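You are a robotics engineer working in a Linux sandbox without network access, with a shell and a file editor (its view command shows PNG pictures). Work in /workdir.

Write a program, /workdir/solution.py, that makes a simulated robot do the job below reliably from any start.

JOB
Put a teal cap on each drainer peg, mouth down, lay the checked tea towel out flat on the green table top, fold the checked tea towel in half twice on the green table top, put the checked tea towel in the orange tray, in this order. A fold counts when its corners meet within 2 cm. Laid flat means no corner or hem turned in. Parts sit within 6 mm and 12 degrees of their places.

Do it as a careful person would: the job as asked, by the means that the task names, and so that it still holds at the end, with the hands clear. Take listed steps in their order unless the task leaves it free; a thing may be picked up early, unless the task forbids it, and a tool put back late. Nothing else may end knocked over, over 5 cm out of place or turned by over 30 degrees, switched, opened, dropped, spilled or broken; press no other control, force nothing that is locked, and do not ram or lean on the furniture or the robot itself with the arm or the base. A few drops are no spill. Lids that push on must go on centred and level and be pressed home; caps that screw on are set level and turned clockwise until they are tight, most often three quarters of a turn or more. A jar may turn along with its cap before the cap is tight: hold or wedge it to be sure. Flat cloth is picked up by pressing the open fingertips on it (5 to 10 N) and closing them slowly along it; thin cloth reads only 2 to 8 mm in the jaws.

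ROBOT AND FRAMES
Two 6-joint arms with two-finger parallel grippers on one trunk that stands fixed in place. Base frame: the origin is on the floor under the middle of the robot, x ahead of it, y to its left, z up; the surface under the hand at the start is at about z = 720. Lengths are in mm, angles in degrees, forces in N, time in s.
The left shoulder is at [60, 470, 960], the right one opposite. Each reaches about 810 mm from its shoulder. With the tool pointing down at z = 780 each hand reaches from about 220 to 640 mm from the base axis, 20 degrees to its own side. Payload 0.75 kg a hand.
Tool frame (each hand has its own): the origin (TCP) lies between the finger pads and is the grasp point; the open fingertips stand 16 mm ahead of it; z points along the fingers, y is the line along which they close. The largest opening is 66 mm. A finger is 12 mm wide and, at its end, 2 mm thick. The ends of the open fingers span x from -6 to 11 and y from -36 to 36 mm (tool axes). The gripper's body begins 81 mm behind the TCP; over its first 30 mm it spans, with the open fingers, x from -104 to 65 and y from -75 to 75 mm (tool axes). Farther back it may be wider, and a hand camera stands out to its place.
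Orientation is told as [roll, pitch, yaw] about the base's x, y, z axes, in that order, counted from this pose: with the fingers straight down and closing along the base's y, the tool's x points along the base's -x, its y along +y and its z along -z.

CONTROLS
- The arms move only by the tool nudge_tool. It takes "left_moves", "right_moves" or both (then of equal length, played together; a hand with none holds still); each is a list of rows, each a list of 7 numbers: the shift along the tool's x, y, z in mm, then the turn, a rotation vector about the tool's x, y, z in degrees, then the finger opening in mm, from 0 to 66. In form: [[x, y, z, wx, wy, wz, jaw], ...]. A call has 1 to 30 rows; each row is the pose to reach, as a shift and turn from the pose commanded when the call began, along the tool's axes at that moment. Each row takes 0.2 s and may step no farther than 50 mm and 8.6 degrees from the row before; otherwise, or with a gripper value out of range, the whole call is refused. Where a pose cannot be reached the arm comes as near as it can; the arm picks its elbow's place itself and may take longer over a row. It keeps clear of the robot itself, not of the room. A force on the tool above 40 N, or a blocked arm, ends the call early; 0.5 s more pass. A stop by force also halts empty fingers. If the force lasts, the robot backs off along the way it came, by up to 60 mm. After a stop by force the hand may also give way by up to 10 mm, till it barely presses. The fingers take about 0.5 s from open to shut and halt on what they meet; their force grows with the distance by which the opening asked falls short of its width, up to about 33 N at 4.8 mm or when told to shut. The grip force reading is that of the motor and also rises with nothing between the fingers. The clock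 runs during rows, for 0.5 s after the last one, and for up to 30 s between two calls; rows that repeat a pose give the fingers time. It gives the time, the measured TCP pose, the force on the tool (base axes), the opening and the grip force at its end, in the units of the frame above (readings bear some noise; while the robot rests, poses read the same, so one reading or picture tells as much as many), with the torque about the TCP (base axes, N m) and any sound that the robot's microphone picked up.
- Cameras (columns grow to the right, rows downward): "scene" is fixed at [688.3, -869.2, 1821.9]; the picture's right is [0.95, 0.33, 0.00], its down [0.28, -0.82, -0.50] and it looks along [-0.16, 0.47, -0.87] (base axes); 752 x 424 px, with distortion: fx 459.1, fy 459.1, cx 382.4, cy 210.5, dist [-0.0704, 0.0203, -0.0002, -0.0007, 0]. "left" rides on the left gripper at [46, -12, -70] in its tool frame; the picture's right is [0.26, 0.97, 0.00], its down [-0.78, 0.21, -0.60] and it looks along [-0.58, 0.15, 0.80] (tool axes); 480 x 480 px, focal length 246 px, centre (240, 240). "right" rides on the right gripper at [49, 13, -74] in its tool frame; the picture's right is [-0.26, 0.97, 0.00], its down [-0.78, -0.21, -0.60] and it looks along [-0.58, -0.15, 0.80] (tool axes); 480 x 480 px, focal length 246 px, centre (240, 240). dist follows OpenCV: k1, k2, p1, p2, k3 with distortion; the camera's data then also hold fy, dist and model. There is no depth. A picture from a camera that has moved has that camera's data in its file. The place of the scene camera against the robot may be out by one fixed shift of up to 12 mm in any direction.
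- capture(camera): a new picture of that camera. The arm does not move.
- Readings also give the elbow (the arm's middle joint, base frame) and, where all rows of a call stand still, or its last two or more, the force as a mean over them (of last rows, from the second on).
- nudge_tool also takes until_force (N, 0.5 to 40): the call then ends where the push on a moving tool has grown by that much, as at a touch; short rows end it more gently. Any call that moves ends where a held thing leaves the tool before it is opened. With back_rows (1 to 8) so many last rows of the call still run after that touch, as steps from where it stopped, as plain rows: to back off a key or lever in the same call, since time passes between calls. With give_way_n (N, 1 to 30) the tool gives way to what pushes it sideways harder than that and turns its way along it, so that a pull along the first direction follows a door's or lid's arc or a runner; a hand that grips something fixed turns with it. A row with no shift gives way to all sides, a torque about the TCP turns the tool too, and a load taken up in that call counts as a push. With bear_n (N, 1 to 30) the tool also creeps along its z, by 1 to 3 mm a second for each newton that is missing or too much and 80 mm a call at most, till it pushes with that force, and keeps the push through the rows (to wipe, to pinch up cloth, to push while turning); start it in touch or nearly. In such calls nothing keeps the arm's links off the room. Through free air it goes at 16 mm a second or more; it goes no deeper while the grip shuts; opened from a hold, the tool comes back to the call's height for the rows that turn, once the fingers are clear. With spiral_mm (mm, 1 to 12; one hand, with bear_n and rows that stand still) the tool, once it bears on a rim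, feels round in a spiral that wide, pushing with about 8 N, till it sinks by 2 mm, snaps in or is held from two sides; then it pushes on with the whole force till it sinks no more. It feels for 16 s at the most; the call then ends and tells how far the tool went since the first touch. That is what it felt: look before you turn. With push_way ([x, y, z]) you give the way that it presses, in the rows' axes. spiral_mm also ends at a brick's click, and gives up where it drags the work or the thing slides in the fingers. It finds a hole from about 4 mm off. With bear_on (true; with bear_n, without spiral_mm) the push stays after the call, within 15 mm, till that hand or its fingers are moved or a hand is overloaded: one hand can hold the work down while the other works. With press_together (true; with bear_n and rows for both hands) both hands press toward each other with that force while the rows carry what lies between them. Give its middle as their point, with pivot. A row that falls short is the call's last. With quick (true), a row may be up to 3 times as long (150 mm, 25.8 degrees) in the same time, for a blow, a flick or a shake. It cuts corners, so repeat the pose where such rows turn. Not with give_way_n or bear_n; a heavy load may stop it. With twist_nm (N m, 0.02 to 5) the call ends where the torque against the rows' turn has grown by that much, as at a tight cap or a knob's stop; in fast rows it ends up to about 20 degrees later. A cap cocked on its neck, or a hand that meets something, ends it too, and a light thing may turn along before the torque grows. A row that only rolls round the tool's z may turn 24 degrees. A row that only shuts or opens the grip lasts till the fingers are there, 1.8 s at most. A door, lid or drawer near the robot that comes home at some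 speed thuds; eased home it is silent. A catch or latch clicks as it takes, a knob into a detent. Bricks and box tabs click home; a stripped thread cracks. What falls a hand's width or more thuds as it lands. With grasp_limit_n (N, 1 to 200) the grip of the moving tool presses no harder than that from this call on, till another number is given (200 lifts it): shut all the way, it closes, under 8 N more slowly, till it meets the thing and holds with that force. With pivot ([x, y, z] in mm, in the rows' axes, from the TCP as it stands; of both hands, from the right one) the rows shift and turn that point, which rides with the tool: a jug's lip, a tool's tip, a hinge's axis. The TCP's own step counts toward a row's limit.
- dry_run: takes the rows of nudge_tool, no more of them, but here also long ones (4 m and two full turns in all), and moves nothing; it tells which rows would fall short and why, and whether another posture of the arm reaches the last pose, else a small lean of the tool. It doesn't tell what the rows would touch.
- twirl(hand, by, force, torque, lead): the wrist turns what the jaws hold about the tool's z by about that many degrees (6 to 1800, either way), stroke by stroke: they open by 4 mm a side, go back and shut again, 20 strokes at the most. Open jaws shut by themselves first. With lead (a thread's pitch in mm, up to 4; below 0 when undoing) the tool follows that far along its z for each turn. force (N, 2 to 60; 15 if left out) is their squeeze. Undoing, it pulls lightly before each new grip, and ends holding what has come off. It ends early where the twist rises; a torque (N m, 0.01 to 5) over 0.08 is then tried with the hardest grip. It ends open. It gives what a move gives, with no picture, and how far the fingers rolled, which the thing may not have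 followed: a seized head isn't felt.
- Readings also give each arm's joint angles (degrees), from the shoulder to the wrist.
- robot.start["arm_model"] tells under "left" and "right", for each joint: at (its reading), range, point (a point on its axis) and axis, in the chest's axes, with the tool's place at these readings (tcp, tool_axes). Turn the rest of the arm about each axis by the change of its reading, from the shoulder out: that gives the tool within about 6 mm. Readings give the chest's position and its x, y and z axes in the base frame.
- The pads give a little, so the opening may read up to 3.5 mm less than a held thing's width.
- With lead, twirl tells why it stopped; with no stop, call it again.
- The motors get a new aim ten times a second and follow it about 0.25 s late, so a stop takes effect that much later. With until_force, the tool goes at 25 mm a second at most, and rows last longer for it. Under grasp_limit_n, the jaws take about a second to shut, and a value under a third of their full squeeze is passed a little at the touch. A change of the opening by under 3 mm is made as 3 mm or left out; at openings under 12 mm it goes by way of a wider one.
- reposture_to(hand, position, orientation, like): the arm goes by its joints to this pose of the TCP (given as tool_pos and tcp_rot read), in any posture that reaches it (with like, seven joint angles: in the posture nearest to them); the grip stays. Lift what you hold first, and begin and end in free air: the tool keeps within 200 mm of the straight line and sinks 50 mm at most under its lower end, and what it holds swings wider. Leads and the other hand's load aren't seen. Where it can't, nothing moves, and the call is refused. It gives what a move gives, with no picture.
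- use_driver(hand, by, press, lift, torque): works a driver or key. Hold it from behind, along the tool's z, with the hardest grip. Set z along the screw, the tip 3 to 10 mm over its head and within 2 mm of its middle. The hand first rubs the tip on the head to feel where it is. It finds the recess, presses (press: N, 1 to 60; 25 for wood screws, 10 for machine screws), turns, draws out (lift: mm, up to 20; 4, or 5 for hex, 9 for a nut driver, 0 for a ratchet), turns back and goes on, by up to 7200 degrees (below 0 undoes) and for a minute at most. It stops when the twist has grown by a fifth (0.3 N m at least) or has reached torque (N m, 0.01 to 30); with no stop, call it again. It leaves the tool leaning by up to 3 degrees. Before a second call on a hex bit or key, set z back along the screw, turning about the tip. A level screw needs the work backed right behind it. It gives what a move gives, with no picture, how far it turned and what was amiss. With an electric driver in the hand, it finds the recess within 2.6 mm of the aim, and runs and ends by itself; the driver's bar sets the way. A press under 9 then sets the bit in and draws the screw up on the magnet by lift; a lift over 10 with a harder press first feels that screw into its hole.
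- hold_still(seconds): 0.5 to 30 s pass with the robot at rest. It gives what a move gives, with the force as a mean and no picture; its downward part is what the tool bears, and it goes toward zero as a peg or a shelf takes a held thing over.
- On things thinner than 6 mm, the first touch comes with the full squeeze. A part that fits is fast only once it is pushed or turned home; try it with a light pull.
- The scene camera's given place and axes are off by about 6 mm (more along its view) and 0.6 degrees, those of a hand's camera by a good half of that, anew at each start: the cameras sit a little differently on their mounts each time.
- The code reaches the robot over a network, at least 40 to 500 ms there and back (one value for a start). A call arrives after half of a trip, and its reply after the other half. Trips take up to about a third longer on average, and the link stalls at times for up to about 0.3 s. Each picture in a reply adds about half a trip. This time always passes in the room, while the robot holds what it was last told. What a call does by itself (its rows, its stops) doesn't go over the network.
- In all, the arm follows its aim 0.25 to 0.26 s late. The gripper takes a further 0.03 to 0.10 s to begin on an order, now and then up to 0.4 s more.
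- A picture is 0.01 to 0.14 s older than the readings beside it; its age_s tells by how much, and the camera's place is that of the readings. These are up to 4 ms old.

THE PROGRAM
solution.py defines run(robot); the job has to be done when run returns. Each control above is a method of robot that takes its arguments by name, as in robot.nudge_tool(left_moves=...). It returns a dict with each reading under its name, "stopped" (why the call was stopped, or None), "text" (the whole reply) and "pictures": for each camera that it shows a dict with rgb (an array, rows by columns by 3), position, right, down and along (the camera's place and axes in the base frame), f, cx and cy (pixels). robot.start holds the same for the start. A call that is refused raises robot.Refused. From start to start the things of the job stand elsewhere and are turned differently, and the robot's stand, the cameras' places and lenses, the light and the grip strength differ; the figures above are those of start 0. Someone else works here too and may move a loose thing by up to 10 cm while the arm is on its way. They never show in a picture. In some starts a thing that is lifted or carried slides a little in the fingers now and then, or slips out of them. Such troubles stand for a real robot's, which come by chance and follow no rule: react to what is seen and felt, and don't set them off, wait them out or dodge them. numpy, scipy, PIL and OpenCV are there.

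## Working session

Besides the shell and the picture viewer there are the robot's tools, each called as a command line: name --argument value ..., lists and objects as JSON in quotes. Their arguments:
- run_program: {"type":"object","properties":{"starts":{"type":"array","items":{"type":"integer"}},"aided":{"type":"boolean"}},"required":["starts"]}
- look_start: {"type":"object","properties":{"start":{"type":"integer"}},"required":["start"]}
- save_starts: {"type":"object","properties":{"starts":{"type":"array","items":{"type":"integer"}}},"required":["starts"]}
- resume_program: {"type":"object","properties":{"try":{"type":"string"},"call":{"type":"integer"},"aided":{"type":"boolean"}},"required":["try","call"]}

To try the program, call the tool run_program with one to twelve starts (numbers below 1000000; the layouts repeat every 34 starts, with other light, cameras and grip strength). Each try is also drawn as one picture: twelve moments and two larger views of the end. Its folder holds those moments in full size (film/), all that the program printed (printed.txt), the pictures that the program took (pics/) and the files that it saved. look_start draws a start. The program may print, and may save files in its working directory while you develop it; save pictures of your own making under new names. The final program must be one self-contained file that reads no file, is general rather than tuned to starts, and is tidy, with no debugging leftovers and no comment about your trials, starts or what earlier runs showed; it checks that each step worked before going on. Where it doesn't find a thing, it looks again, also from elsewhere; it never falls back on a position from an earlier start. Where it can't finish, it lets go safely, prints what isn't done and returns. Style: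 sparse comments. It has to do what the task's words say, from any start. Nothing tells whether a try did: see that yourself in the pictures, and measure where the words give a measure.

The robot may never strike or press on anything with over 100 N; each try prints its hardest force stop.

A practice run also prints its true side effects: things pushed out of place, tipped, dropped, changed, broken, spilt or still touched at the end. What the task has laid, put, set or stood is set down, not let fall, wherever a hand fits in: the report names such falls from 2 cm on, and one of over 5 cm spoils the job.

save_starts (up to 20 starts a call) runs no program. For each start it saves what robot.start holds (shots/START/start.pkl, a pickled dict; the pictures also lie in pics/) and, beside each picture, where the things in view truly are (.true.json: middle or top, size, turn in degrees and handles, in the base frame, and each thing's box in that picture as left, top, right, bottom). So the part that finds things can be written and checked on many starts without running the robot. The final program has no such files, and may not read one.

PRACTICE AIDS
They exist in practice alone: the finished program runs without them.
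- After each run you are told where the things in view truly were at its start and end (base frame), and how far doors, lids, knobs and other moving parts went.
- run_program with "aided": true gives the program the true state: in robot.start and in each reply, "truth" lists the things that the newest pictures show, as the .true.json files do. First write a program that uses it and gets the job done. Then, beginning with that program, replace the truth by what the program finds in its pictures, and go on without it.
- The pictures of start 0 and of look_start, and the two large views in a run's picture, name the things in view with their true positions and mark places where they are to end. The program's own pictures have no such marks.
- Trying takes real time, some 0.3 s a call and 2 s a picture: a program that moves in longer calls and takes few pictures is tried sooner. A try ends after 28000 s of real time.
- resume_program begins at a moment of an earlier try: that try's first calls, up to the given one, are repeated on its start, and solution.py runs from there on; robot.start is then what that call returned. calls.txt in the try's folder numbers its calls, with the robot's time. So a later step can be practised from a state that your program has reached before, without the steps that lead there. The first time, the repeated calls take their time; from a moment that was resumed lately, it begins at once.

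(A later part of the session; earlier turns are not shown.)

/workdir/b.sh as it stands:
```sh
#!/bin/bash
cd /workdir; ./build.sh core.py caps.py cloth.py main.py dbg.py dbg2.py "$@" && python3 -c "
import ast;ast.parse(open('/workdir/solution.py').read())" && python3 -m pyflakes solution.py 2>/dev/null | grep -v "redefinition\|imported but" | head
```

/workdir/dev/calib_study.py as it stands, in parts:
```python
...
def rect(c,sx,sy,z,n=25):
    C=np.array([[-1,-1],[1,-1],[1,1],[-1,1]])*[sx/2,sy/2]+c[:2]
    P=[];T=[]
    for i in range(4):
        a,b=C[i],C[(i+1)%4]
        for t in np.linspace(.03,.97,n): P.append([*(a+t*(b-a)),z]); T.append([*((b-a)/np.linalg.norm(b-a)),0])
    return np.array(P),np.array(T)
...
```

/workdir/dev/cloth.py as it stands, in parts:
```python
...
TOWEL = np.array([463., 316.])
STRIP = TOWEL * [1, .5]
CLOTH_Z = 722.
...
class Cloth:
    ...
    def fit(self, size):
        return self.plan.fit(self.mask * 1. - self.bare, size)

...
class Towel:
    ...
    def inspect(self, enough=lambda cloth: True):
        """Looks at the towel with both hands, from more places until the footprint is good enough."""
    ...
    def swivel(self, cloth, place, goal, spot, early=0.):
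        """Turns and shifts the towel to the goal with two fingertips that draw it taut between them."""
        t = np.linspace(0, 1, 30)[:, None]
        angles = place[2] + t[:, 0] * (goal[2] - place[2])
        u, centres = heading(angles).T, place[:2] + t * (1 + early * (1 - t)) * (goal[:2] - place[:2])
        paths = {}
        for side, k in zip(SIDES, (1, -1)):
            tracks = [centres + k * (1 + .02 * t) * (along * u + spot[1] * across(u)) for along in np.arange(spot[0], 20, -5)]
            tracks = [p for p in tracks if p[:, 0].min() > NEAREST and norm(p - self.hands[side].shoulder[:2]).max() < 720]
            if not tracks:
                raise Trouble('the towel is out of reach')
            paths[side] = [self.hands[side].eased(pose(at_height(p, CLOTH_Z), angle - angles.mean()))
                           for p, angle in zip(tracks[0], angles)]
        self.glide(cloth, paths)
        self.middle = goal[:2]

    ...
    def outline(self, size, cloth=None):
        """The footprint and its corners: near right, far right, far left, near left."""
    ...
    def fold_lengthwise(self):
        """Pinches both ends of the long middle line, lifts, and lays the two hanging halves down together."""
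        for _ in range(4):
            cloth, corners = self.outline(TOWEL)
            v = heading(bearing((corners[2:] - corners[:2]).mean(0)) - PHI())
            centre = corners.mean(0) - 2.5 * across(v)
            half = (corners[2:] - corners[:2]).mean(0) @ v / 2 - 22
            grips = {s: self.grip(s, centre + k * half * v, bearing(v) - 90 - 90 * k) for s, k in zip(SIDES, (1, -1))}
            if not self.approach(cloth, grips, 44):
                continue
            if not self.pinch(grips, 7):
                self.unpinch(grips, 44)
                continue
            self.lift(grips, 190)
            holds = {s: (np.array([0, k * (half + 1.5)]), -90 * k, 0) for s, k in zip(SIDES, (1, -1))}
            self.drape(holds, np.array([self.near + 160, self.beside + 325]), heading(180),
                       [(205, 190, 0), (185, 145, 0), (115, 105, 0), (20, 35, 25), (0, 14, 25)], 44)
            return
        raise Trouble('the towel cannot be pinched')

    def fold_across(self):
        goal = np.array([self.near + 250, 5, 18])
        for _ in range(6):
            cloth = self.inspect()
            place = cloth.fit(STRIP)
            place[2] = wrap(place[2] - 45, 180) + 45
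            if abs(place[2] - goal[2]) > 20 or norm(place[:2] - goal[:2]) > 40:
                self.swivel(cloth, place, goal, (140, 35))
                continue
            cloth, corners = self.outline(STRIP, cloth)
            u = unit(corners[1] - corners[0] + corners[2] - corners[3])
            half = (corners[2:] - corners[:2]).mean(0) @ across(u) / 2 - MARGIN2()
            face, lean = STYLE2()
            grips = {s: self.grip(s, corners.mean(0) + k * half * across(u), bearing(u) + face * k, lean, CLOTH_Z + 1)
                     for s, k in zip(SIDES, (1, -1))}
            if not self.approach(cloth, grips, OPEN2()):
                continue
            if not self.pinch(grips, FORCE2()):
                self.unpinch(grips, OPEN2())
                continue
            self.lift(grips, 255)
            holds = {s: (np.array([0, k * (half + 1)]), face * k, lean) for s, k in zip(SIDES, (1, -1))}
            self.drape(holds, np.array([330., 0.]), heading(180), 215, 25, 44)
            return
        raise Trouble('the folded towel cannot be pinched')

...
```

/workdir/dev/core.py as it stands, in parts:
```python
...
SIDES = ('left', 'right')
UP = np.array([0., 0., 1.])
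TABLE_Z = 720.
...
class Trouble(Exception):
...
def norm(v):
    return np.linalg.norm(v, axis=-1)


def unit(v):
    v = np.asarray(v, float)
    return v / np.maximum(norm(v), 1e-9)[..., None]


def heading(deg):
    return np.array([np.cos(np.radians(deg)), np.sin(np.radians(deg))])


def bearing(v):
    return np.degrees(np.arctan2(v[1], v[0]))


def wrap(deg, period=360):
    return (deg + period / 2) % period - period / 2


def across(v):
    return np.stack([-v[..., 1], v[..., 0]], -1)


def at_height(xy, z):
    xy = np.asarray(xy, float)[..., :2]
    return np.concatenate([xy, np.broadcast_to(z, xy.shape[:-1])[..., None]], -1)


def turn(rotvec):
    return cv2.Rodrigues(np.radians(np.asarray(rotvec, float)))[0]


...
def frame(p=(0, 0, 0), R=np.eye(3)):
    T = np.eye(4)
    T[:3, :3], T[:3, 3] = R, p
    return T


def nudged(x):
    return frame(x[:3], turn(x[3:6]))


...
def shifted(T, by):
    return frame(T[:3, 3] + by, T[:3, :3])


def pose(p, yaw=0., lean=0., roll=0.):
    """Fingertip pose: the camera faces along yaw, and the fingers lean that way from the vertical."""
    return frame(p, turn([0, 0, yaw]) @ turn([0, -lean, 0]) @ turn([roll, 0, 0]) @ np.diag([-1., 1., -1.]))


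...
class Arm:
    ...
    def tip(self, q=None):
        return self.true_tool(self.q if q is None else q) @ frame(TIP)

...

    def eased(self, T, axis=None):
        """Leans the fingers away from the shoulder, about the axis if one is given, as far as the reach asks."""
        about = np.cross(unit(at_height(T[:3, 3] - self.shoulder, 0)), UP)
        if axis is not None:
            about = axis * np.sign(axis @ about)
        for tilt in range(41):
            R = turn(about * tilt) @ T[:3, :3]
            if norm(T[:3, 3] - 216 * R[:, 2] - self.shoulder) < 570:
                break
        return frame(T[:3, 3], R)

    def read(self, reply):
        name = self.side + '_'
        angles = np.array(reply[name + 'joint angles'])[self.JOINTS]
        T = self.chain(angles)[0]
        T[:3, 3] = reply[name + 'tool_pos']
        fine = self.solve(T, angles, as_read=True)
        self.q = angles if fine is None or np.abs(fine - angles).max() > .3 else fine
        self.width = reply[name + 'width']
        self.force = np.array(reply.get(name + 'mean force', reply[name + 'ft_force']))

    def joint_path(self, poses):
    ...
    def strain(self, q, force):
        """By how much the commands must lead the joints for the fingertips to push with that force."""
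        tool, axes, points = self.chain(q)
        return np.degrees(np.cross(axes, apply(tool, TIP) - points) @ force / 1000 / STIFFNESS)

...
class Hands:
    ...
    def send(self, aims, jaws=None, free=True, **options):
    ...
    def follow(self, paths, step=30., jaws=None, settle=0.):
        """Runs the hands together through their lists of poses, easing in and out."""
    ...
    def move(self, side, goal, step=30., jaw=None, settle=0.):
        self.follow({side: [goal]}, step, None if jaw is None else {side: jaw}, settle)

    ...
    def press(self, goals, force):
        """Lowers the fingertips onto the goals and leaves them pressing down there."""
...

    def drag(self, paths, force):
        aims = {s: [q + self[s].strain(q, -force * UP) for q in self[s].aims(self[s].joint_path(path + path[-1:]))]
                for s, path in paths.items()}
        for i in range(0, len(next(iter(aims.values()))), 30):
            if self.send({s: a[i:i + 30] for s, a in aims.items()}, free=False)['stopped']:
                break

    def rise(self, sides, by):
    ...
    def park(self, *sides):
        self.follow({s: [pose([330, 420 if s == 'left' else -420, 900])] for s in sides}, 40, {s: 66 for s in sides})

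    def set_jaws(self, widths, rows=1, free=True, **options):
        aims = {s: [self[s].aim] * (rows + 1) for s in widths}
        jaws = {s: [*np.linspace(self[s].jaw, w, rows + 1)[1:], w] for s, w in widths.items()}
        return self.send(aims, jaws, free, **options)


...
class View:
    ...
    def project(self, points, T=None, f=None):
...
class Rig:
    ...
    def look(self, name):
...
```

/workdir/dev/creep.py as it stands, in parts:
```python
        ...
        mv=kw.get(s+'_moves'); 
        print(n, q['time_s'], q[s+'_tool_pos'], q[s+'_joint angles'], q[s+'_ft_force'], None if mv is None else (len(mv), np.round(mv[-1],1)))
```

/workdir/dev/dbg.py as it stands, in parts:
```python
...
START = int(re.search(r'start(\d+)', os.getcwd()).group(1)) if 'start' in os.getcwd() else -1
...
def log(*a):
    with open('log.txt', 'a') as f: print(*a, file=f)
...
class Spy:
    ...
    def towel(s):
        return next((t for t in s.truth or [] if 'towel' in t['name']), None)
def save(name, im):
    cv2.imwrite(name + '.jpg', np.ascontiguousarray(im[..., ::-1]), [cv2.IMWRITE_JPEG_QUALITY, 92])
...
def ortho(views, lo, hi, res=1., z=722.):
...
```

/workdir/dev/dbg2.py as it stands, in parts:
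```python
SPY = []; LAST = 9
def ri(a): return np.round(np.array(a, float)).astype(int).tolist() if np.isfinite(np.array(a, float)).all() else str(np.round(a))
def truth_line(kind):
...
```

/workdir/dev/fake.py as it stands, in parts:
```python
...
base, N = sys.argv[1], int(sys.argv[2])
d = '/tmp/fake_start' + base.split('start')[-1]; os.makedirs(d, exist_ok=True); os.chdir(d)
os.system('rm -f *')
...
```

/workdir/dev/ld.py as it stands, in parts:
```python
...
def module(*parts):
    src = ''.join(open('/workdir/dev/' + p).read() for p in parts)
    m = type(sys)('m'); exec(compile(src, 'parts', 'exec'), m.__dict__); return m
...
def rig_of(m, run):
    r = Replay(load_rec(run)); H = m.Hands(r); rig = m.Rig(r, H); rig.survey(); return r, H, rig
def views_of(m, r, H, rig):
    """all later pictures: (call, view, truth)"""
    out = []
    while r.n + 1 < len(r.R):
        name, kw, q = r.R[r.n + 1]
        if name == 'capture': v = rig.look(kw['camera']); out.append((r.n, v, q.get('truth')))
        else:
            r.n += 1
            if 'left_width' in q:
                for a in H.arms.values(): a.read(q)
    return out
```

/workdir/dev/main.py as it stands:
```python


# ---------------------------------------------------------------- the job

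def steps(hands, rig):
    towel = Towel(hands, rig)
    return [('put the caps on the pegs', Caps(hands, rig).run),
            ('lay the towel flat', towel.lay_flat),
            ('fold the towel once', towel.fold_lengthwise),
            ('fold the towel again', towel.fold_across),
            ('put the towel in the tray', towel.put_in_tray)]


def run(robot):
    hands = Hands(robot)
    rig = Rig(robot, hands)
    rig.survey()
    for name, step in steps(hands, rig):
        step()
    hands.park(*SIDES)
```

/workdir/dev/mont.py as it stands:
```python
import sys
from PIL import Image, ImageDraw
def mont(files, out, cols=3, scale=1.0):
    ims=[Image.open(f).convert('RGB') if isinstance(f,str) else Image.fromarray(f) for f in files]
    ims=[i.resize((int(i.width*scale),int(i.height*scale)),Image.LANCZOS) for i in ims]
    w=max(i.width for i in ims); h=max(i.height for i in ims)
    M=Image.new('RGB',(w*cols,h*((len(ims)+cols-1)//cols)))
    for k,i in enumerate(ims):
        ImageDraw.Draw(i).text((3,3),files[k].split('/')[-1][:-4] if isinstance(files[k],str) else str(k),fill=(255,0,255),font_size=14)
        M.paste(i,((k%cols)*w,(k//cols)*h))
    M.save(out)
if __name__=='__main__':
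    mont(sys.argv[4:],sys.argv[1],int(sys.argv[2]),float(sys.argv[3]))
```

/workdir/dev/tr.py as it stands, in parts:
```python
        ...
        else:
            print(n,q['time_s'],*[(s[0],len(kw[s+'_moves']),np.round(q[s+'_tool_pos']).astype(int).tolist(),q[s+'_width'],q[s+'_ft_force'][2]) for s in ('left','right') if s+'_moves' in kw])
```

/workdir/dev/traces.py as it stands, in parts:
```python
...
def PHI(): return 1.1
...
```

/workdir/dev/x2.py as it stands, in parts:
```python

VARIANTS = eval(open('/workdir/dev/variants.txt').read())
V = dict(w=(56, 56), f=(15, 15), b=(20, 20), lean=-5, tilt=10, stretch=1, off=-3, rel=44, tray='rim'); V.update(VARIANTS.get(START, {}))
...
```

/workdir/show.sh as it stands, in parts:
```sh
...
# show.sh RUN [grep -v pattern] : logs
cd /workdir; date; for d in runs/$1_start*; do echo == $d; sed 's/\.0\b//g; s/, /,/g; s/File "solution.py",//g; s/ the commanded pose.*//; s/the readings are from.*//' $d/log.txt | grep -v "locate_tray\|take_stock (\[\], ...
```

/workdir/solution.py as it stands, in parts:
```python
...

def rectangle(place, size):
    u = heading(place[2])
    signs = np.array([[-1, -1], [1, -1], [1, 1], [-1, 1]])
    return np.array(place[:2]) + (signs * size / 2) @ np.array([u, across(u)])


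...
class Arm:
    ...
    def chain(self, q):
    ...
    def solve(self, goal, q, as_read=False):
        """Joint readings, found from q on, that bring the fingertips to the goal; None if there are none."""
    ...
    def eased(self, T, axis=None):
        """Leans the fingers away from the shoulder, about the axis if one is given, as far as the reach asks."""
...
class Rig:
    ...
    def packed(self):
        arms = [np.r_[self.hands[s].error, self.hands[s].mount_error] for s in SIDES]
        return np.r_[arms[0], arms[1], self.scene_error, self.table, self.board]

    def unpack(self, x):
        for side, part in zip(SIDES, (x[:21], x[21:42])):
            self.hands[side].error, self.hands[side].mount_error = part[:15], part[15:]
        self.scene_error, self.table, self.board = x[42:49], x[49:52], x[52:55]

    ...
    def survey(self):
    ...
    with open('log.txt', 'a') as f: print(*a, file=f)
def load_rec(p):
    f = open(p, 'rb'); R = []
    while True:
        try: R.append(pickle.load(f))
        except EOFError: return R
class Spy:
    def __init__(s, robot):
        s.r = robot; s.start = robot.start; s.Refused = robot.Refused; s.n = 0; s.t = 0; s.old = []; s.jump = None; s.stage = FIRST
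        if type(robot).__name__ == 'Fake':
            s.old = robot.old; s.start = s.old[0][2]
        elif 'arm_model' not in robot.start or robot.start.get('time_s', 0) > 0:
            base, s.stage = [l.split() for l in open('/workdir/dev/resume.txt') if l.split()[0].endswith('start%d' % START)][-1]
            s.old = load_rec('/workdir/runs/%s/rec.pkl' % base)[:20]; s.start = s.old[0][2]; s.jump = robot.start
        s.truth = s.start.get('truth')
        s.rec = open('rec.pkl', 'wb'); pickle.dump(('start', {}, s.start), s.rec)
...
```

View /workdir/v/m.png

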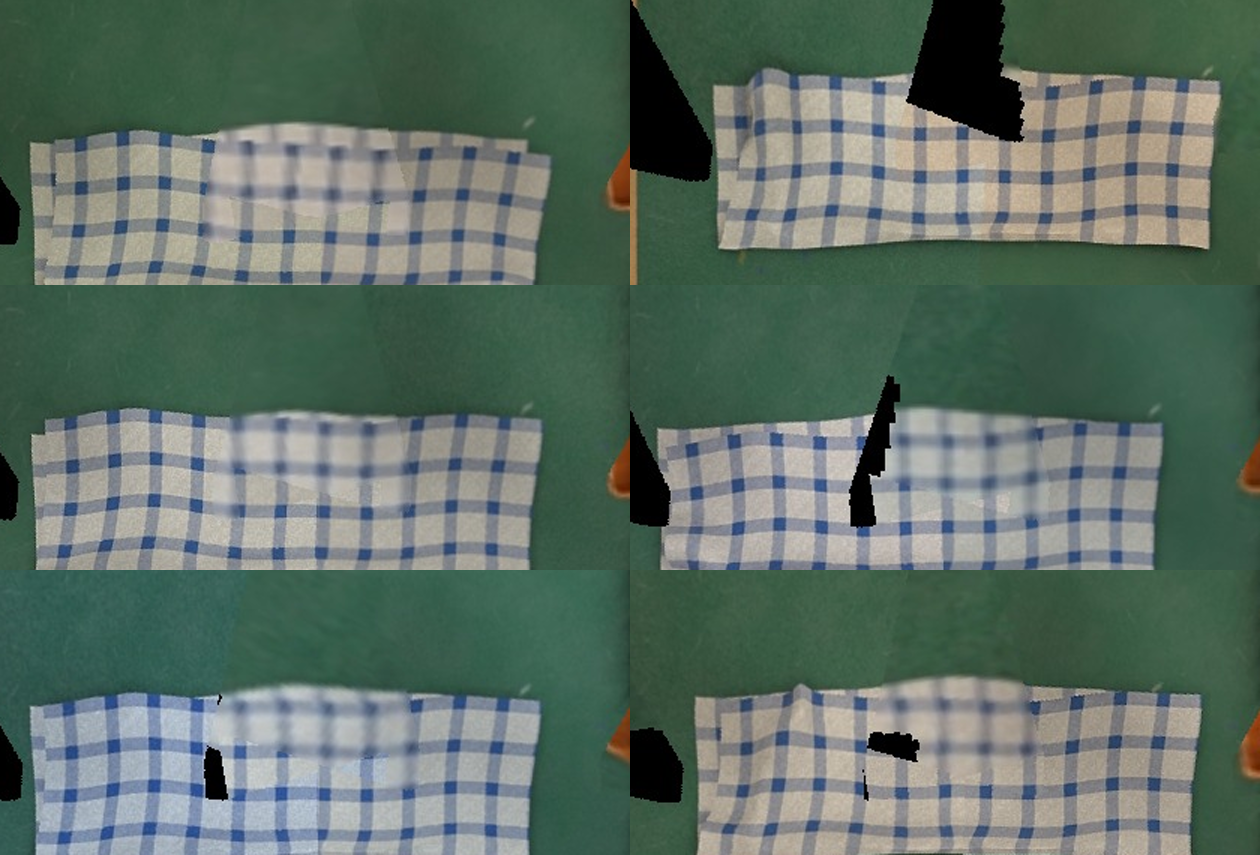

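```bash
cd /workdir/dev; cat > snap1.py <<'E'
from ld import *
import glob
np.set_printoptions(precision=1, suppress=True, linewidth=200)
m=module('core.py','caps.py','cloth.py')
def one(run):
    r,H,rig=rig_of(m,run); R=r.R
    T={t['name']:t for t in R[0][2]['truth']}
    off=rig.board[:2]-np.array(T['draining board']['centre'][:2])
    C=None; done=None
    for i in range(r.n+1,len(R)):
        name,kw,q=R[i]
        t=next((t for t in q.get('truth') or [] if 'towel' in t['name']),None) if name=='capture' else None
        if t and done is None: C=np.array(t['own_corners'])[:,:2]+off
        if t and done is not None and t['top_z']<760:
            D=np.array(t['own_corners'])[:,:2]; u=m.unit(D[1]+D[2]-D[0]-D[3]); M=np.array([u,m.across(u)])
            print(run,'off',off,done,'gaps R',M@(D[0]-D[3]),'L',M@(D[1]-D[2])); return
        if kw.get('grasp_limit_n')==200 and 'left_moves' in kw and 'right_moves' in kw and done is None and not q['stopped']:
            u=m.unit(C[1]+C[2]-C[0]-C[3]); x=-m.across(u); out=[]
            for k in (i-1,i):
                for a in H.arms.values(): a.read(R[k][2])
                for s,mid,sg in (('right',(C[0]+C[3])/2,1),('left',(C[1]+C[2])/2,-1)):
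                    d=H[s].tip()[:2,3]-mid; out.append(d@x)
                    if k==i: out.append(sg*d@u)
            done='press R %.1f L %.1f shut R %.1f (b %.0f) L %.1f (b %.0f)'%tuple(out)
for d in sorted(glob.glob('/workdir/runs/02[247]_*')):
    try: one(d.split('/')[-1])
    except Exception as e: print(d,'x',str(e)[:50])
E
time python3 snap1.py
```

```text
022_start13 off [-5.7 -1.5] press R -3.3 L -8.1 shut R -4.6 (b 430) L -8.9 (b 428) gaps R [-13.  -7.] L [-13.  -5.]
022_start22 off [5. 2.] press R 3.1 L -0.8 shut R 2.9 (b 433) L -1.4 (b 436) gaps R [-11.1  -4.8] L [-11.1  -7.8]
022_start26 off [1.  1.6] press R 0.1 L -3.4 shut R -0.4 (b 429) L -7.2 (b 427) gaps R [-10.   -4.1] L [-9.9 -5.1]
022_start4 off [5.  0.3] press R 0.1 L -6.1 shut R -2.5 (b 434) L -11.9 (b 435) gaps R [-5. -3.] L [-8. -7.]
022_start6 off [-1.8  1.3] press R -0.7 L -2.2 shut R -0.2 (b 429) L -1.9 (b 431) gaps R [-10.1  -6.9] L [-11.1  -4.9]
022_start9 off [2.8 2.1] press R -0.8 L -1.9 shut R -1.6 (b 435) L -1.6 (b 439) gaps R [-12.  -6.] L [-12.  -8.]
024_start19 off [ 2.  -1.5] press R 3.5 L 9.1 shut R 3.4 (b 25) L 8.8 (b 22) gaps R [-13.   -0.1] L [-12.   -1.1]
024_start31 off [ 3.6 -3.6] press R 1.3 L 11.7 shut R 1.9 (b 25) L 12.5 (b 22) gaps R [-12.    1.3] L [-12.1  -2.7]
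024_start4 off [5.  0.5] press R 2.4 L 12.7 shut R 2.2 (b 26) L 16.4 (b 23) gaps R [-9.  -1.9] L [-23.9   4.4]
027_start1 off [ 3.5 -2.7] press R -0.5 L 9.2 shut R -0.6 (b 25) L 9.2 (b 21) gaps R [-1.9 -8. ] L [-1.2 30. ]
027_start10 off [ 2.3 -2.1] press R -2.2 L 9.3 shut R -1.8 (b 24) L 7.3 (b 21) gaps R [-0.9 -6. ] L [-0.3 29. ]
027_start11 off [-3.8 -1.4] press R 2.7 L 10.8 shut R 2.7 (b 27) L 10.6 (b 22) gaps R [-11.  -2.] L [-12.  -1.]
027_start15 off [4.6 0.1] press R -2.8 L 6.0 shut R -1.0 (b 23) L 4.6 (b 21) gaps R [-11.   -0.9] L [-13.    1.1]
027_start2 off [-1.  -1.1] press R 2.9 L 12.2 shut R 3.7 (b 27) L 14.5 (b 24) gaps R [-23.1  14.9] L [-24.   -1.2]
027_start20 off [-0.1 -1.2] press R 1.0 L 7.9 shut R 4.7 (b 27) L 6.9 (b 20) gaps R [-14.   -3.8] L [-12.2 -12.9]
027_start27 off [-5.5  4.6] press R -3.5 L 7.7 shut R -1.4 (b 28) L 8.2 (b 22) gaps R [-9.   0.2] L [-8.8  7.2]
027_start3 off [2.3 2.9] press R -0.4 L 8.0 shut R -0.2 (b 28) L 8.0 (b 23) gaps R [ 0.2 -9. ] L [ 0.4 31. ]
027_start5 off [0.  0.8] press R -4.3 L 7.8 shut R -4.6 (b 27) L 7.4 (b 21) gaps R [-11.   -0.8] L [-11.9   8.2]
027_start6 off [-1.5  1.2] press R -0.7 L 9.7 shut R 0.1 (b 24) L 11.2 (b 22) gaps R [-10.   -0.9] L [-30.9   5.3]
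027_start7 off [-0.5  0.1] press R 0.4 L 5.6 shut R -0.1 (b 25) L 5.1 (b 21) gaps R [-7.  -1.9] L [-7.6 19.2]
027_start8 off [8.  4.4] press R -0.7 L 0.7 shut R 0.1 (b 27) L 0.4 (b 22) gaps R [-9. -3.] L [-7.  9.]
real	2m19.617s
user	2m49.275s
sys	0m3.205s
```

```bash
cd /workdir/dev; python3 - <<'E'
s=open('core.py').read()
s=s.replace("""    def drag(self, paths, force):
        aims = {s: [q + self[s].strain(q, -force * UP) for q in self[s].aims(self[s].joint_path(path + path[-1:]))]
                for s, path in paths.items()}
        for i in range(0, len(next(iter(aims.values()))), 30):
            if self.send({s: a[i:i + 30] for s, a in aims.items()}, free=False)['stopped']:
                break
""","""    def drag(self, paths, force, jaws=None):
        aims = {s: [q + self[s].strain(q, -force * UP) for q in self[s].aims(self[s].joint_path(path + path[-1:]))]
                for s, path in paths.items()}
        for i in range(0, len(next(iter(aims.values()))), 30):
            widths = {s: [*w, w[-1]][i:i + 30] for s, w in (jaws or {}).items()}
            if self.send({s: a[i:i + 30] for s, a in aims.items()}, widths, free=False)['stopped']:
                break
""")
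open('core.py','w').write(s)
s=open('cloth.py').read()
s=s.replace("v = heading(bearing((corners[2:] - corners[:2]).mean(0)) - PHI())\n            centre = corners.mean(0) - 2.5 * across(v)","v = unit((corners[2:] - corners[:2]).mean(0))\n            centre = corners.mean(0)")
i=s.index("    def fold_across(self):")
s=s[:i].rstrip()+"\n"
open('cloth.py','w').write(s)
E
cat > x3.py <<'E'

VARIANTS = eval(open('/workdir/dev/variants.txt').read())
V = dict(g=52, gather=36, ins=10, scoop=8, hump=True, w=44, top=240, b=75); V.update(VARIANTS.get(START, {}))
SHOTS = []
def shot(rig, cam, at=None, r=80, say=None):
    v = rig.look(cam); im = v.rgb
    if at is not None:
        u, w = np.clip(v.project(np.array(at, float)).astype(int), 0, im.shape[1::-1]); im = cv2.copyMakeBorder(im, 200, 200, 200, 200, 0)[w + 200 - r:w + 200 + r, u + 200 - r:u + 200 + r]
    SHOTS.append(cv2.resize(np.clip(im * (85 / v.felt_bright), 0, 255).astype(np.uint8), (240, 240), interpolation=cv2.INTER_CUBIC if at is not None else cv2.INTER_AREA))
    save('strip', np.hstack(SHOTS))
    if say: log('   ', say, truth_line('towel'))
def top_shot(cloth, c):
    SHOTS.append(ortho(cloth.views, c - 160, c + 159.9, 320 / 240)[:240, :240]); save('strip', np.hstack(SHOTS))
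def true_corners():
    return np.array(SPY[0].towel()['own_corners'])[:, :2]
def miss(H, *sides):
    return [ri(H[s].tip()[:3, 3] - H[s].goal[:3, 3]) + [round(H[s].force[2]), H[s].width] for s in sides]
def aslant(p, inward, slope, flip=0.):
    """Fingers one above the other, pointing inward and down; flip rolls the camera over the top from the near side."""
    k = np.sign(inward[1])
    return pose(p, bearing(inward) - 90 * k, 0, k * (90 - slope)) @ nudged([0, 0, 0, 0, 0, k * flip])
def scoop(self, side, hem, inward, depth, opening, cam=True):
    H = self.hands
    normal = unit(at_height(inward, 1.))
    def at(d, h=0.):
        return aslant(at_height(hem + d * inward, TABLE_Z + h) + (opening / 2 + 2.5) * normal, inward, 45)
    H.follow({side: [at(-40, 60), at(-18, 10)]}, jaws={side: opening}, settle=2)
    a = miss(H, side)
    H.press({side: at(-14)}, 3)
    b = miss(H, side)
    H.drag({side: [at(d) for d in np.linspace(-12, depth, 6)]}, 3); H[side].goal = at(depth)
    c = miss(H, side)
    shot(self.rig, side)
    H.set_jaws({side: 0}, 6, free=False, grasp_limit_n=200); H[side].jaw = 0
    log('    scoop', side, a, b, c, miss(H, side))
    return at(depth)[:3, 3]
def fold_across(self):
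    H = self.hands; log('VARIANT', VARIANTS.get(START)); g = V['g']
    goal = np.array([500, self.beside + 262, 8])
    for _ in range(4):
        cloth = self.inspect(); place = cloth.fit(STRIP); place[2] = wrap(place[2] - 45, 180) + 45
        if abs(place[2] - goal[2]) < 15 and norm(place[:2] - goal[:2]) < 35: break
        self.swivel(cloth, place, goal, (130, 40))
    cloth, corners = self.outline(STRIP, cloth); C0 = true_corners()
    u = unit(corners[1] - corners[0] + corners[2] - corners[3]); v = across(u)
    log('    corners', ri(corners))
    hem, crease = corners[0] + (g + 6) * u, corners[3] + g * u
    shift = V['gather'] / 2 if V['hump'] else 0
    H.move('right', aslant(at_height(hem - 70 * v, 860), v, 60), jaw=V['w'])
    if V['hump']:
        hump = pose(at_height(hem + V['b'] * v, CLOTH_Z + 1), bearing(-v), 30)
        H.follow({'left': [shifted(hump, 80 * UP), shifted(hump, 10 * UP)]}, jaws={'left': 66}, settle=2)
        H.press({'left': hump}, 9)
        t = np.linspace(0, 1, 9)[1:]
        H.drag({'left': [shifted(hump, at_height(s * shift * u, 0)) for s in t]}, 9, {'left': list(66 - t * V['gather'])})
    tips = {'right': scoop(self, 'right', hem + shift * u, v, V['ins'], V['w'])}
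    if V['hump']:
        H.move('left', shifted(H['left'].tip(), 60 * UP), 15, 46)
    back = aslant(tips['right'] - at_height(shift * u, 0), v, 45)
    H.follow({'right': [back], 'left': [aslant(at_height(crease + 50 * v, 850), -v, 60)]}, 15)
    tips['right'] = back[:3, 3]
    shot(self.rig, 'left', say='one')
    tips['left'] = scoop(self, 'left', crease, -v, V['scoop'], 36)
    centre = (tips['left'] + tips['right'])[:2] / 2; half = (tips['left'] - tips['right'])[:2] @ v / 2
    def both(way):
        return {s: [aslant(at_height(centre + a * u + k * half * v, TABLE_Z + h), -k * v, slope, flip) for a, h, flip, slope in way]
                for s, k in zip(SIDES, (1, -1))}
    pull = min(300 - centre[0], 0)
    H.follow(both([(0, 60, 15, 35), (pull / 2, 130, 50, 12), (pull, V['top'], 80, 0)]), 20)
    shot(self.rig, 'scene', [*centre + [60, 0], 830], say='top')
    def far_end():
        C = true_corners(); i = np.argsort(C0 @ u)[2:]
        return (corners[1] - 6 * u + corners[2]) / 2 + (C - C0)[i].mean(0) - centre
    end = far_end(); s = end @ u; c = s - 231; r = 231 - g - 7
    H.follow(both([(c + 10, r + 6, 95, 0), (c + r * .5, r * .87, 118, 5), (c + r * .82, r * .57, 142, 22)]), 20)
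    shot(self.rig, 'scene', [*centre + [130, 0], 790]); shot(self.rig, 'left')
    end2 = far_end(); s = end2 @ u
    H.follow(both([(s - g - 10, 50, 158, 38), (s - g, 22, 165, 45)]), 12, settle=1.5)
    shot(self.rig, 'right', say='down')
    log('    far', ri([end @ u, end @ v, end2 @ u, end2 @ v, far_end() @ u]), 'half', ri(half), miss(H, *SIDES))
    H.set_jaws({s: 16 for s in SIDES}, 2)
    H.follow({s: [shifted(H[s].goal, at_height(k * 45 * v, 0)), shifted(H[s].goal, at_height(k * 80 * v, 70))] for s, k in zip(SIDES, (1, -1))}, 15)
    H.follow({s: [aslant(at_height(centre + 120 * u + k * 150 * v, 900), -k * v, 70, f) for f in (110, 55, 0)] for s, k in zip(SIDES, (1, -1))})
    self.middle = centre + (s - 115) * u
def put_in_tray(self):
    H = self.hands; tray = self.rig.tray
    cloth = self.inspect(); top_shot(cloth, cloth.points.mean(0))
    goal = np.array([tray[0] - 45, tray[1] + 150 + 265, 95])
    for _ in range(3):
        place = cloth.fit(TOWEL / 2); place[2] = wrap(place[2] - 45, 180) + 45
        if abs(place[2] - goal[2]) < 15 and norm(place[:2] - goal[:2]) < 35: break
        self.swivel(cloth, place, goal, (-30, 0) if False else (75, 40))
        cloth = self.inspect()
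    cloth, corners = self.outline(TOWEL / 2, cloth)
    v = unit(corners[3] - corners[0] + corners[2] - corners[1]); spot = corners[:2].mean(0)
    H.park('left')
    H.move('right', aslant(at_height(spot - 60 * v, 860), v, 60), jaw=44)
    tip = scoop(self, 'right', spot, v, 10, 44)
    y = heading(90); o = tray[:2]
    H.follow({'right': [aslant(at_height(tip[:2] - 10 * v, 765), v, 45), aslant(at_height(o + 170 * y, 778), y, 50), aslant(at_height(o + 30 * y, 778), y, 52)]}, 15)
    shot(self.rig, 'scene', [*o + [0, 120], 750], say='over')
    H.follow({'right': [aslant(at_height(o - 70 * y, 765), y, 55), aslant(at_height(o - 112 * y, 746), y, 58)]}, 12)
    H.set_jaws({'right': 14}, 2)
    H.follow({'right': [aslant(at_height(o - 135 * y, 775), y, 58), aslant(at_height(o - 150 * y, 850), y, 70)]}, 12)
    H.move('right', pose([*o - [120, 0], 930], 0, -5), 40, 66)
    shot(self.rig, 'right')
Towel.fold_across = fold_across; Towel.put_in_tray = put_in_tray
E
cat > variants.txt <<'E'
{1:dict(), 2:dict(), 3:dict(gather=44), 5:dict(gather=44,ins=14), 6:dict(gather=28), 7:dict(ins=5,scoop=4),
 8:dict(scoop=12), 10:dict(b=60,w=36), 11:dict(hump=False,ins=14), 15:dict(g=60), 20:dict(top=200), 27:dict(scoop=12,gather=44)}
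E
sed -i '/^def PHI\|^def FORCE2\|^def OPEN2\|^def MARGIN2\|^def STYLE2/d' traces.py
cd ..; ./b.sh x3.py; grep -n "inspect\|pinch" runs/027_start15/log.txt | cut -c1-100
```

```text
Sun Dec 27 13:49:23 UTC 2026
2:24 inspect flat [464, 190] top 3 [316, 316, 462, 462, 570, 550]
3:37 inspect flat [410, 116] top 3 [314, 316, 462, 456, 567, 546]
4:41 inspect flat [410, 116] top 3 [314, 316, 462, 456, 567, 546]
5:49 pinch [(3.8, [-1, -1, 0, 12]), (3.8, [0, -1, 1, 14])]
7:58 inspect strip [513, 126, 2] 90 top 16 gaps [-11, -1] [-13, 1] len 461
8:71 inspect strip [467, -37, 2] 15 top 15 gaps [-11, 0] [-12, 1] len 460
9:83 inspect strip [467, -37, 2] 15 top 15 gaps [-11, 0] [-12, 1] len 460
14:104 inspect at [528, -8, 2] [[14, -84, -1], [4, -70, 2], [-32, 122, -1], [14, 32, -1]] open 0.34 
15:113 pinch [(2.2, [2, 2, -1, 9])]
```

```bash
cd /workdir/dev; cat > fake2.py <<'E'
# offline kinematic test of fold_across + put_in_tray with ideal perception. usage: fake2.py TRY [angle]
import sys, os, runpy, numpy as np, pickle, traceback
base = sys.argv[1]; ang = float(sys.argv[2]) if len(sys.argv) > 2 else 8
d = '/tmp/fake_start' + base.split('start')[-1]; os.makedirs(d, exist_ok=True); os.chdir(d); os.system('rm -f *.txt *.jpg')
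G = {}; exec(compile(open('/workdir/solution.py').read(), 'solution.py', 'exec'), G)
R = G['load_rec']('/workdir/runs/%s/rec.pkl' % base)
class Fake:
    Refused = RuntimeError
    def __init__(s):
        s.old = R[:20]; s.start = R[0][2]; s.t = 0
        s.arms = {k: G['Arm'](k, s.start) for k in G['SIDES']}
        s.last = dict([r[2] for r in s.old if 'left_width' in r[2]][-1])
        for a in s.arms.values(): a.read(s.last)
        s.lo = {k: np.full(6, 999.) for k in s.arms}; s.hi = {k: np.full(6, -999.) for k in s.arms}
    def capture(s, camera): return [r[2] for r in s.old if r[1].get('camera') == camera][-1]
    def nudge_tool(s, **k):
        for side, a in s.arms.items():
            if side + '_moves' in k:
                T0 = a.chain(a.q)[0]; prev = np.zeros(6); assert len(k[side + '_moves']) <= 30; n = len(k[side + '_moves'])
                for r in k[side + '_moves']:
                    assert np.linalg.norm(np.array(r[:3]) - prev[:3]) <= 50 and 0 <= r[6] <= 66, r
                    assert np.linalg.norm(G['rotvec'](G['turn'](prev[3:6]).T @ G['turn'](r[3:6]))) <= 8.6, r
                    prev = np.array(r[:6]); q0 = a.q; a.q = a.solve(T0 @ G['nudged'](r), a.q, True)
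                    if np.abs(a.q - q0).max() > 22: print('fast joint', side, q0.round(), a.q.round())
                    s.lo[side] = np.minimum(s.lo[side], a.q); s.hi[side] = np.maximum(s.hi[side], a.q)
                s.last[side + '_joint angles'] = np.insert(a.q, 2, 0); s.last[side + '_tool_pos'] = a.chain(a.q)[0][:3, 3]; s.last[side + '_width'] = max(r[6], 2.3)
        s.t += .2 * n + .7; s.last['stopped'] = None; s.last['text'] = ''
        return dict(s.last)
F = Fake(); spy = G['Spy'](F); G['SPY'].append(spy); H = G['Hands'](spy); rig = G['Rig'](spy, H)
cache = '/tmp/cal_%s.pkl' % base
if os.path.exists(cache):
    x, rig.tray = pickle.load(open(cache, 'rb')); rig.unpack(x); spy.n = 19
    for a in H.arms.values(): a.read(F.last); a.aim = a.q.copy()
else:
    rig.survey(); pickle.dump((rig.packed(), rig.tray), open(cache, 'wb'))
tw = G['Towel'](H, rig); rect = G['rectangle']; print('near', round(tw.near), 'beside', round(tw.beside))
class C:
    def __init__(s, p): s.p = np.array(p, float); s.points = s.p[None, :2]
    def fit(s, size): return s.p.copy()
    def change(s, o): return 0
state = [C([tw.near + 240, tw.beside + 325, 90])]
def inspect(self, *a):
    x, y = np.clip(state[0].p[0] - 60, 320, 480), state[0].p[1]
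    H.follow({s: [H[s].eased(G['pose'](p, 0, -10))] for s, p in (('left', [x, y + 140, 900]), ('right', [x, min(y - 140, -60), 900]))}, 40); return state[0]
T = G['Towel']; T.inspect = inspect; T.glance = lambda s: state[0]
sw = T.swivel
def swivel(self, cloth, place, goal, *a):
    sw(self, cloth, place, goal, *a); state[0] = C(goal + [0, 0, ang - 8])
T.swivel = swivel
def outline(self, size, cloth=None):
    p = state[0].p; a = G['wrap'](p[2], 90); return state[0], rect([*p[:2], a], size if abs(p[2]) < 45 else size[::-1])
T.outline = outline
G['shot'] = G['top_shot'] = lambda *a, **k: None
n = [0]
def tc():
    n[0] += 1; return outline(0, G['STRIP'])[1] - [0 if n[0] == 1 else 160, 0]
G['true_corners'] = tc
try:
    tw.fold_across(); print('t', F.t); state[0] = C([440, tw.beside + 262, ang]); tw.put_in_tray(); print('t', F.t)
except Exception: print(traceback.format_exc()[-700:])
for k in F.lo: print(k, F.lo[k].round(), F.hi[k].round())
E
python3 fake2.py 027_start15; python3 fake2.py 027_start6
```

```text
near 213 beside -200
fast joint left [ 37.  10. 129.  60.  28.  -6.] [ 36.  15. 131.  83.  27. -30.]
fast joint left [ 36.  15. 131.  83.  27. -30.] [ 35.  20. 132. 104.  31. -52.]
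 = C([440, tw.beside + 262, ang]); tw.put_in_tray(); print('t', F.t)
    ~~~~~~~~~~~~~~^^
  File "solution.py", line 1401, in fold_across
    H.follow(both([(s - g - 10, 50, 158, 38), (s - g, 22, 165, 45)]), 12, settle=1.5)
    ~~~~~~~~^^^^^^^^^^^^^^^^^^^^^^^^^^^^^^^^^^^^^^^^^^^^^^^^^^^^^^^^^^^^^^^^^^^^^^^^^
  File "<string>", line 18, in new_follow
  File "solution.py", line 288, in follow
    aims[side] = self[side].aims(self[side].joint_path(poses))
                                 ~~~~~~~~~~~~~~~~~~~~~^^^^^^^
  File "solution.py", line 225, in joint_path
    raise Trouble('the %s hand cannot reach %s' % (self.side, T[:3, 3].round()))
Trouble: the right hand cannot reach [517.  13. 742.]

left [ 21.   8.  47.   1.  19. -85.] [ 51.  66. 140. 140.  86.  82.]
right [  31.   20.   49.  -10.   37. -106.] [ 56.  63. 117. 119.  95. 112.]
near 258 beside -249
fast joint left [ 46.  15. 122.  50.  24.   9.] [ 46.  19. 124.  76.  22. -18.]
fast joint left [ 46.  19. 124.  76.  22. -18.] [ 45.  24. 126. 101.  25. -44.]
t 85.1
~~~~^^
  File "solution.py", line 1421, in put_in_tray
    tip = scoop(self, 'right', spot, v, 10, 44)
  File "solution.py", line 1350, in scoop
    H.follow({side: [at(-40, 60), at(-18, 10)]}, jaws={side: opening}, settle=2)
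    ~~~~~~~~^^^^^^^^^^^^^^^^^^^^^^^^^^^^^^^^^^^^^^^^^^^^^^^^^^^^^^^^^^^^^^^^^^^^
  File "<string>", line 18, in new_follow
  File "solution.py", line 288, in follow
    aims[side] = self[side].aims(self[side].joint_path(poses))
                                 ~~~~~~~~~~~~~~~~~~~~~^^^^^^^
  File "solution.py", line 225, in joint_path
    raise Trouble('the %s hand cannot reach %s' % (self.side, T[:3, 3].round()))
Trouble: the right hand cannot reach [ 576. -100.  747.]

left [ 11.  -7.  46.  -2.  20. -65.] [ 57.  68. 132. 142.  92. 147.]
right [  22.   16.   44.   -9.   29. -115.] [ 56.  68. 123. 109.  92. 159.]
```

```bash
cd /workdir/dev; python3 - <<'E'
s=open('x3.py').read()
s=s.replace("""    return pose(p, bearing(inward) - 90 * k, 0, k * (90 - slope)) @ nudged([0, 0, 0, 0, 0, k * flip])
""","""    for swing in range(30):
        T = pose(p, bearing(inward) - k * (90 + swing), 0, k * (90 - slope)) @ nudged([0, 0, 0, 0, 0, k * flip])
        wrist = T[:3, 3] - 216 * T[:3, 2] - [60, -470 * k, 1017]
        if norm(wrist[:2] - 295 * unit(wrist[:2])) ** 2 + wrist[2] ** 2 < 290 ** 2 or norm(wrist[:2]) < 400:
            break
    return T
""")
s=s.replace("goal = np.array([500, self.beside + 262, 8])","goal = np.array([497, self.beside + 255, -2])")
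s=s.replace("pull = min(300 - centre[0], 0)","pull = min(285 - centre[0], 0)").replace("top=240","top=250")
s=s.replace("tray[1] + 150 + 265, 95]","tray[1] + 150 + 265, 85]")
open('x3.py','w').write(s)
E
sed -i 's/20:dict(top=200)/20:dict(top=225)/' variants.txt
cd ..; ./b.sh x3.py; cd dev; for a in 8 16 2; do python3 fake2.py 027_start15 $a| tail -4; python3 fake2.py 027_start6 $a | tail -4; done
```

```text
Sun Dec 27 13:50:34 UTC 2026
t 83.69999999999999
t 133.39999999999998
left [   8.   -8.   49.    1.   25. -101.] [ 47.  65. 139. 120.  89. 138.]
right [ -15.   16.   48.  -10.   28. -106.] [ 57.  66. 122. 139.  96. 164.]
Trouble: the left hand cannot reach [629.  52. 722.]

left [31. 21. 74.  0. 49. 16.] [ 35.  45. 104.   6.  83.  77.]
right [  29.   23.   47.   -9.   50. -115.] [46. 64. 88.  4. 85. 43.]
t 83.3
t 132.79999999999998
left [  8.  -8.  49.   1.  20. -87.] [ 50.  65. 142. 138.  89. 135.]
right [ -15.   17.   48.  -10.   35. -106.] [ 57.  66. 121. 123.  96. 165.]
Trouble: the left hand cannot reach [629.  52. 722.]

left [31. 21. 74.  0. 49. 16.] [ 35.  45. 104.   6.  83.  77.]
right [  29.   23.   47.   -9.   50. -115.] [46. 64. 88.  4. 85. 43.]
t 84.1
t 135.5
left [   8.   -8.   49.    1.   29. -108.] [ 44.  65. 135. 108.  89. 139.]
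right [ -15.   16.   48.  -10.   22. -106.] [ 57.  66. 122. 152.  96. 164.]
Trouble: the left hand cannot reach [629.  52. 722.]

left [31. 21. 74.  0. 49. 16.] [ 35.  45. 104.   6.  83.  77.]
right [  29.   23.   47.   -9.   50. -115.] [46. 64. 88.  4. 85. 43.]
```

```bash
cd /workdir/dev; python3 - <<'E'
s=open('core.py').read()
i=s.index("    def eased(self, T, axis=None):"); j=s.index("    def read(self, reply):")
s=s[:i]+'''    def overreach(self, T):
        """By how much the wrist lies too far out for the arm's length or the shoulder's stop."""
        wrist = T[:3, 3] - 216 * T[:3, 2] - self.shoulder
        return max(norm(wrist) - 572, np.hypot(max(norm(wrist[:2]) - 300, 0), min(wrist[2] - 57, 0)) - 288)

    def eased(self, T, axis=None):
        """Swings the hand about its fingertips, about the axis if one is given, as far as the reach asks."""
        if axis is None:
            axis = np.cross(unit(at_height(T[:3, 3] - self.shoulder, 0)), UP)
        for angle, sign in itertools.product(range(42), (1, -1)):
            swung = frame(T[:3, 3], turn(axis * sign * angle) @ T[:3, :3])
            if self.overreach(swung) < 0:
                return swung
        raise Trouble('the %s hand cannot reach %s' % (self.side, T[:3, 3].round()))

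'''+s[j:]
open('core.py','w').write(s)
s=open('cloth.py').read()
s=s.replace(".max() < 720]",".max() < 692]")
open('cloth.py','w').write(s)
s=open('x3.py').read()
i=s.index("    for swing in range(30):"); j=s.index("def scoop(")
s=s[:i]+"    return HANDS[0]['right' if k > 0 else 'left'].eased(pose(p, bearing(inward) - k * 90, 0, k * (90 - slope)) @ nudged([0, 0, 0, 0, 0, k * flip]), UP)\nHANDS = []\n"+s[j:]
s=s.replace("H = self.hands; log('VARIANT'","H = self.hands; HANDS.append(H); log('VARIANT'").replace("[497, self.beside + 255, -2]","[490, self.beside + 262, -2]")
open('x3.py','w').write(s)
E
grep -n "eased" caps.py; cd ..; ./b.sh x3.py; cd dev; for a in 8 16 2; do python3 fake2.py 027_start15 $a| tail -4; python3 fake2.py 027_start6 $a | tail -4; done
```

```text
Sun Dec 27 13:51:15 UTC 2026
t 83.69999999999999
t 134.5
left [   8.   -8.   47.    1.   24. -104.] [ 47.  65. 140. 119.  89. 135.]
right [ -15.   16.   48.  -10.   27. -106.] [ 58.  66. 121. 140.  96. 164.]
t 81.3
t 130.5
left [ 10.  -8.  46.  -3.  23. -86.] [ 54.  66. 133. 122.  92. 147.]
right [ -17.   11.   46.   -9.   28. -115.] [ 57.  66. 129. 130.  91. 154.]
t 82.39999999999999
t 130.79999999999998
left [  8.  -8.  48.   1.  19. -91.] [ 50.  65. 143. 137.  89. 134.]
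right [ -15.   16.   48.  -10.   34. -106.] [ 58.  66. 120. 124.  96. 165.]
t 81.10000000000001
t 128.8
left [ 10.  -8.  46.  -3.  19. -69.] [ 57.  66. 135. 139.  92. 145.]
right [ -17.   13.   46.   -9.   34. -115.] [ 57.  66. 127. 114.  91. 156.]
t 83.89999999999999
t 135.1
left [   8.   -8.   47.    1.   28. -111.] [ 44.  65. 136. 108.  89. 137.]
right [ -15.   16.   47.  -10.   21. -106.] [ 58.  66. 120. 153.  96. 164.]
t 81.5
t 132.4
left [ 10.  -8.  46.  -3.  25. -96.] [ 51.  66. 130. 110.  92. 148.]
right [ -17.   11.   46.   -9.   22. -115.] [ 57.  66. 129. 143.  91. 153.]
```

```bash
cd /workdir/dev; python3 - <<'E'
s=open('snap1.py').read()
s=s.replace("C=np.array(t['own_corners'])[:,:2]+off","C=(np.array(t['own_corners'])[:,:2]-T['draining board']['centre'][:2])@m.turn([0,0,rig.table[2]])[:2,:2].T+rig.board[:2]")
s=s.replace("'off',off","'rot %.2f'%rig.table[2]").replace("02[247]_","02[47]_")
open('snap1.py','w').write(s)
E
nohup python3 snap1.py > /tmp/snap1.txt 2>&1 &
```

```text
(no output)
```

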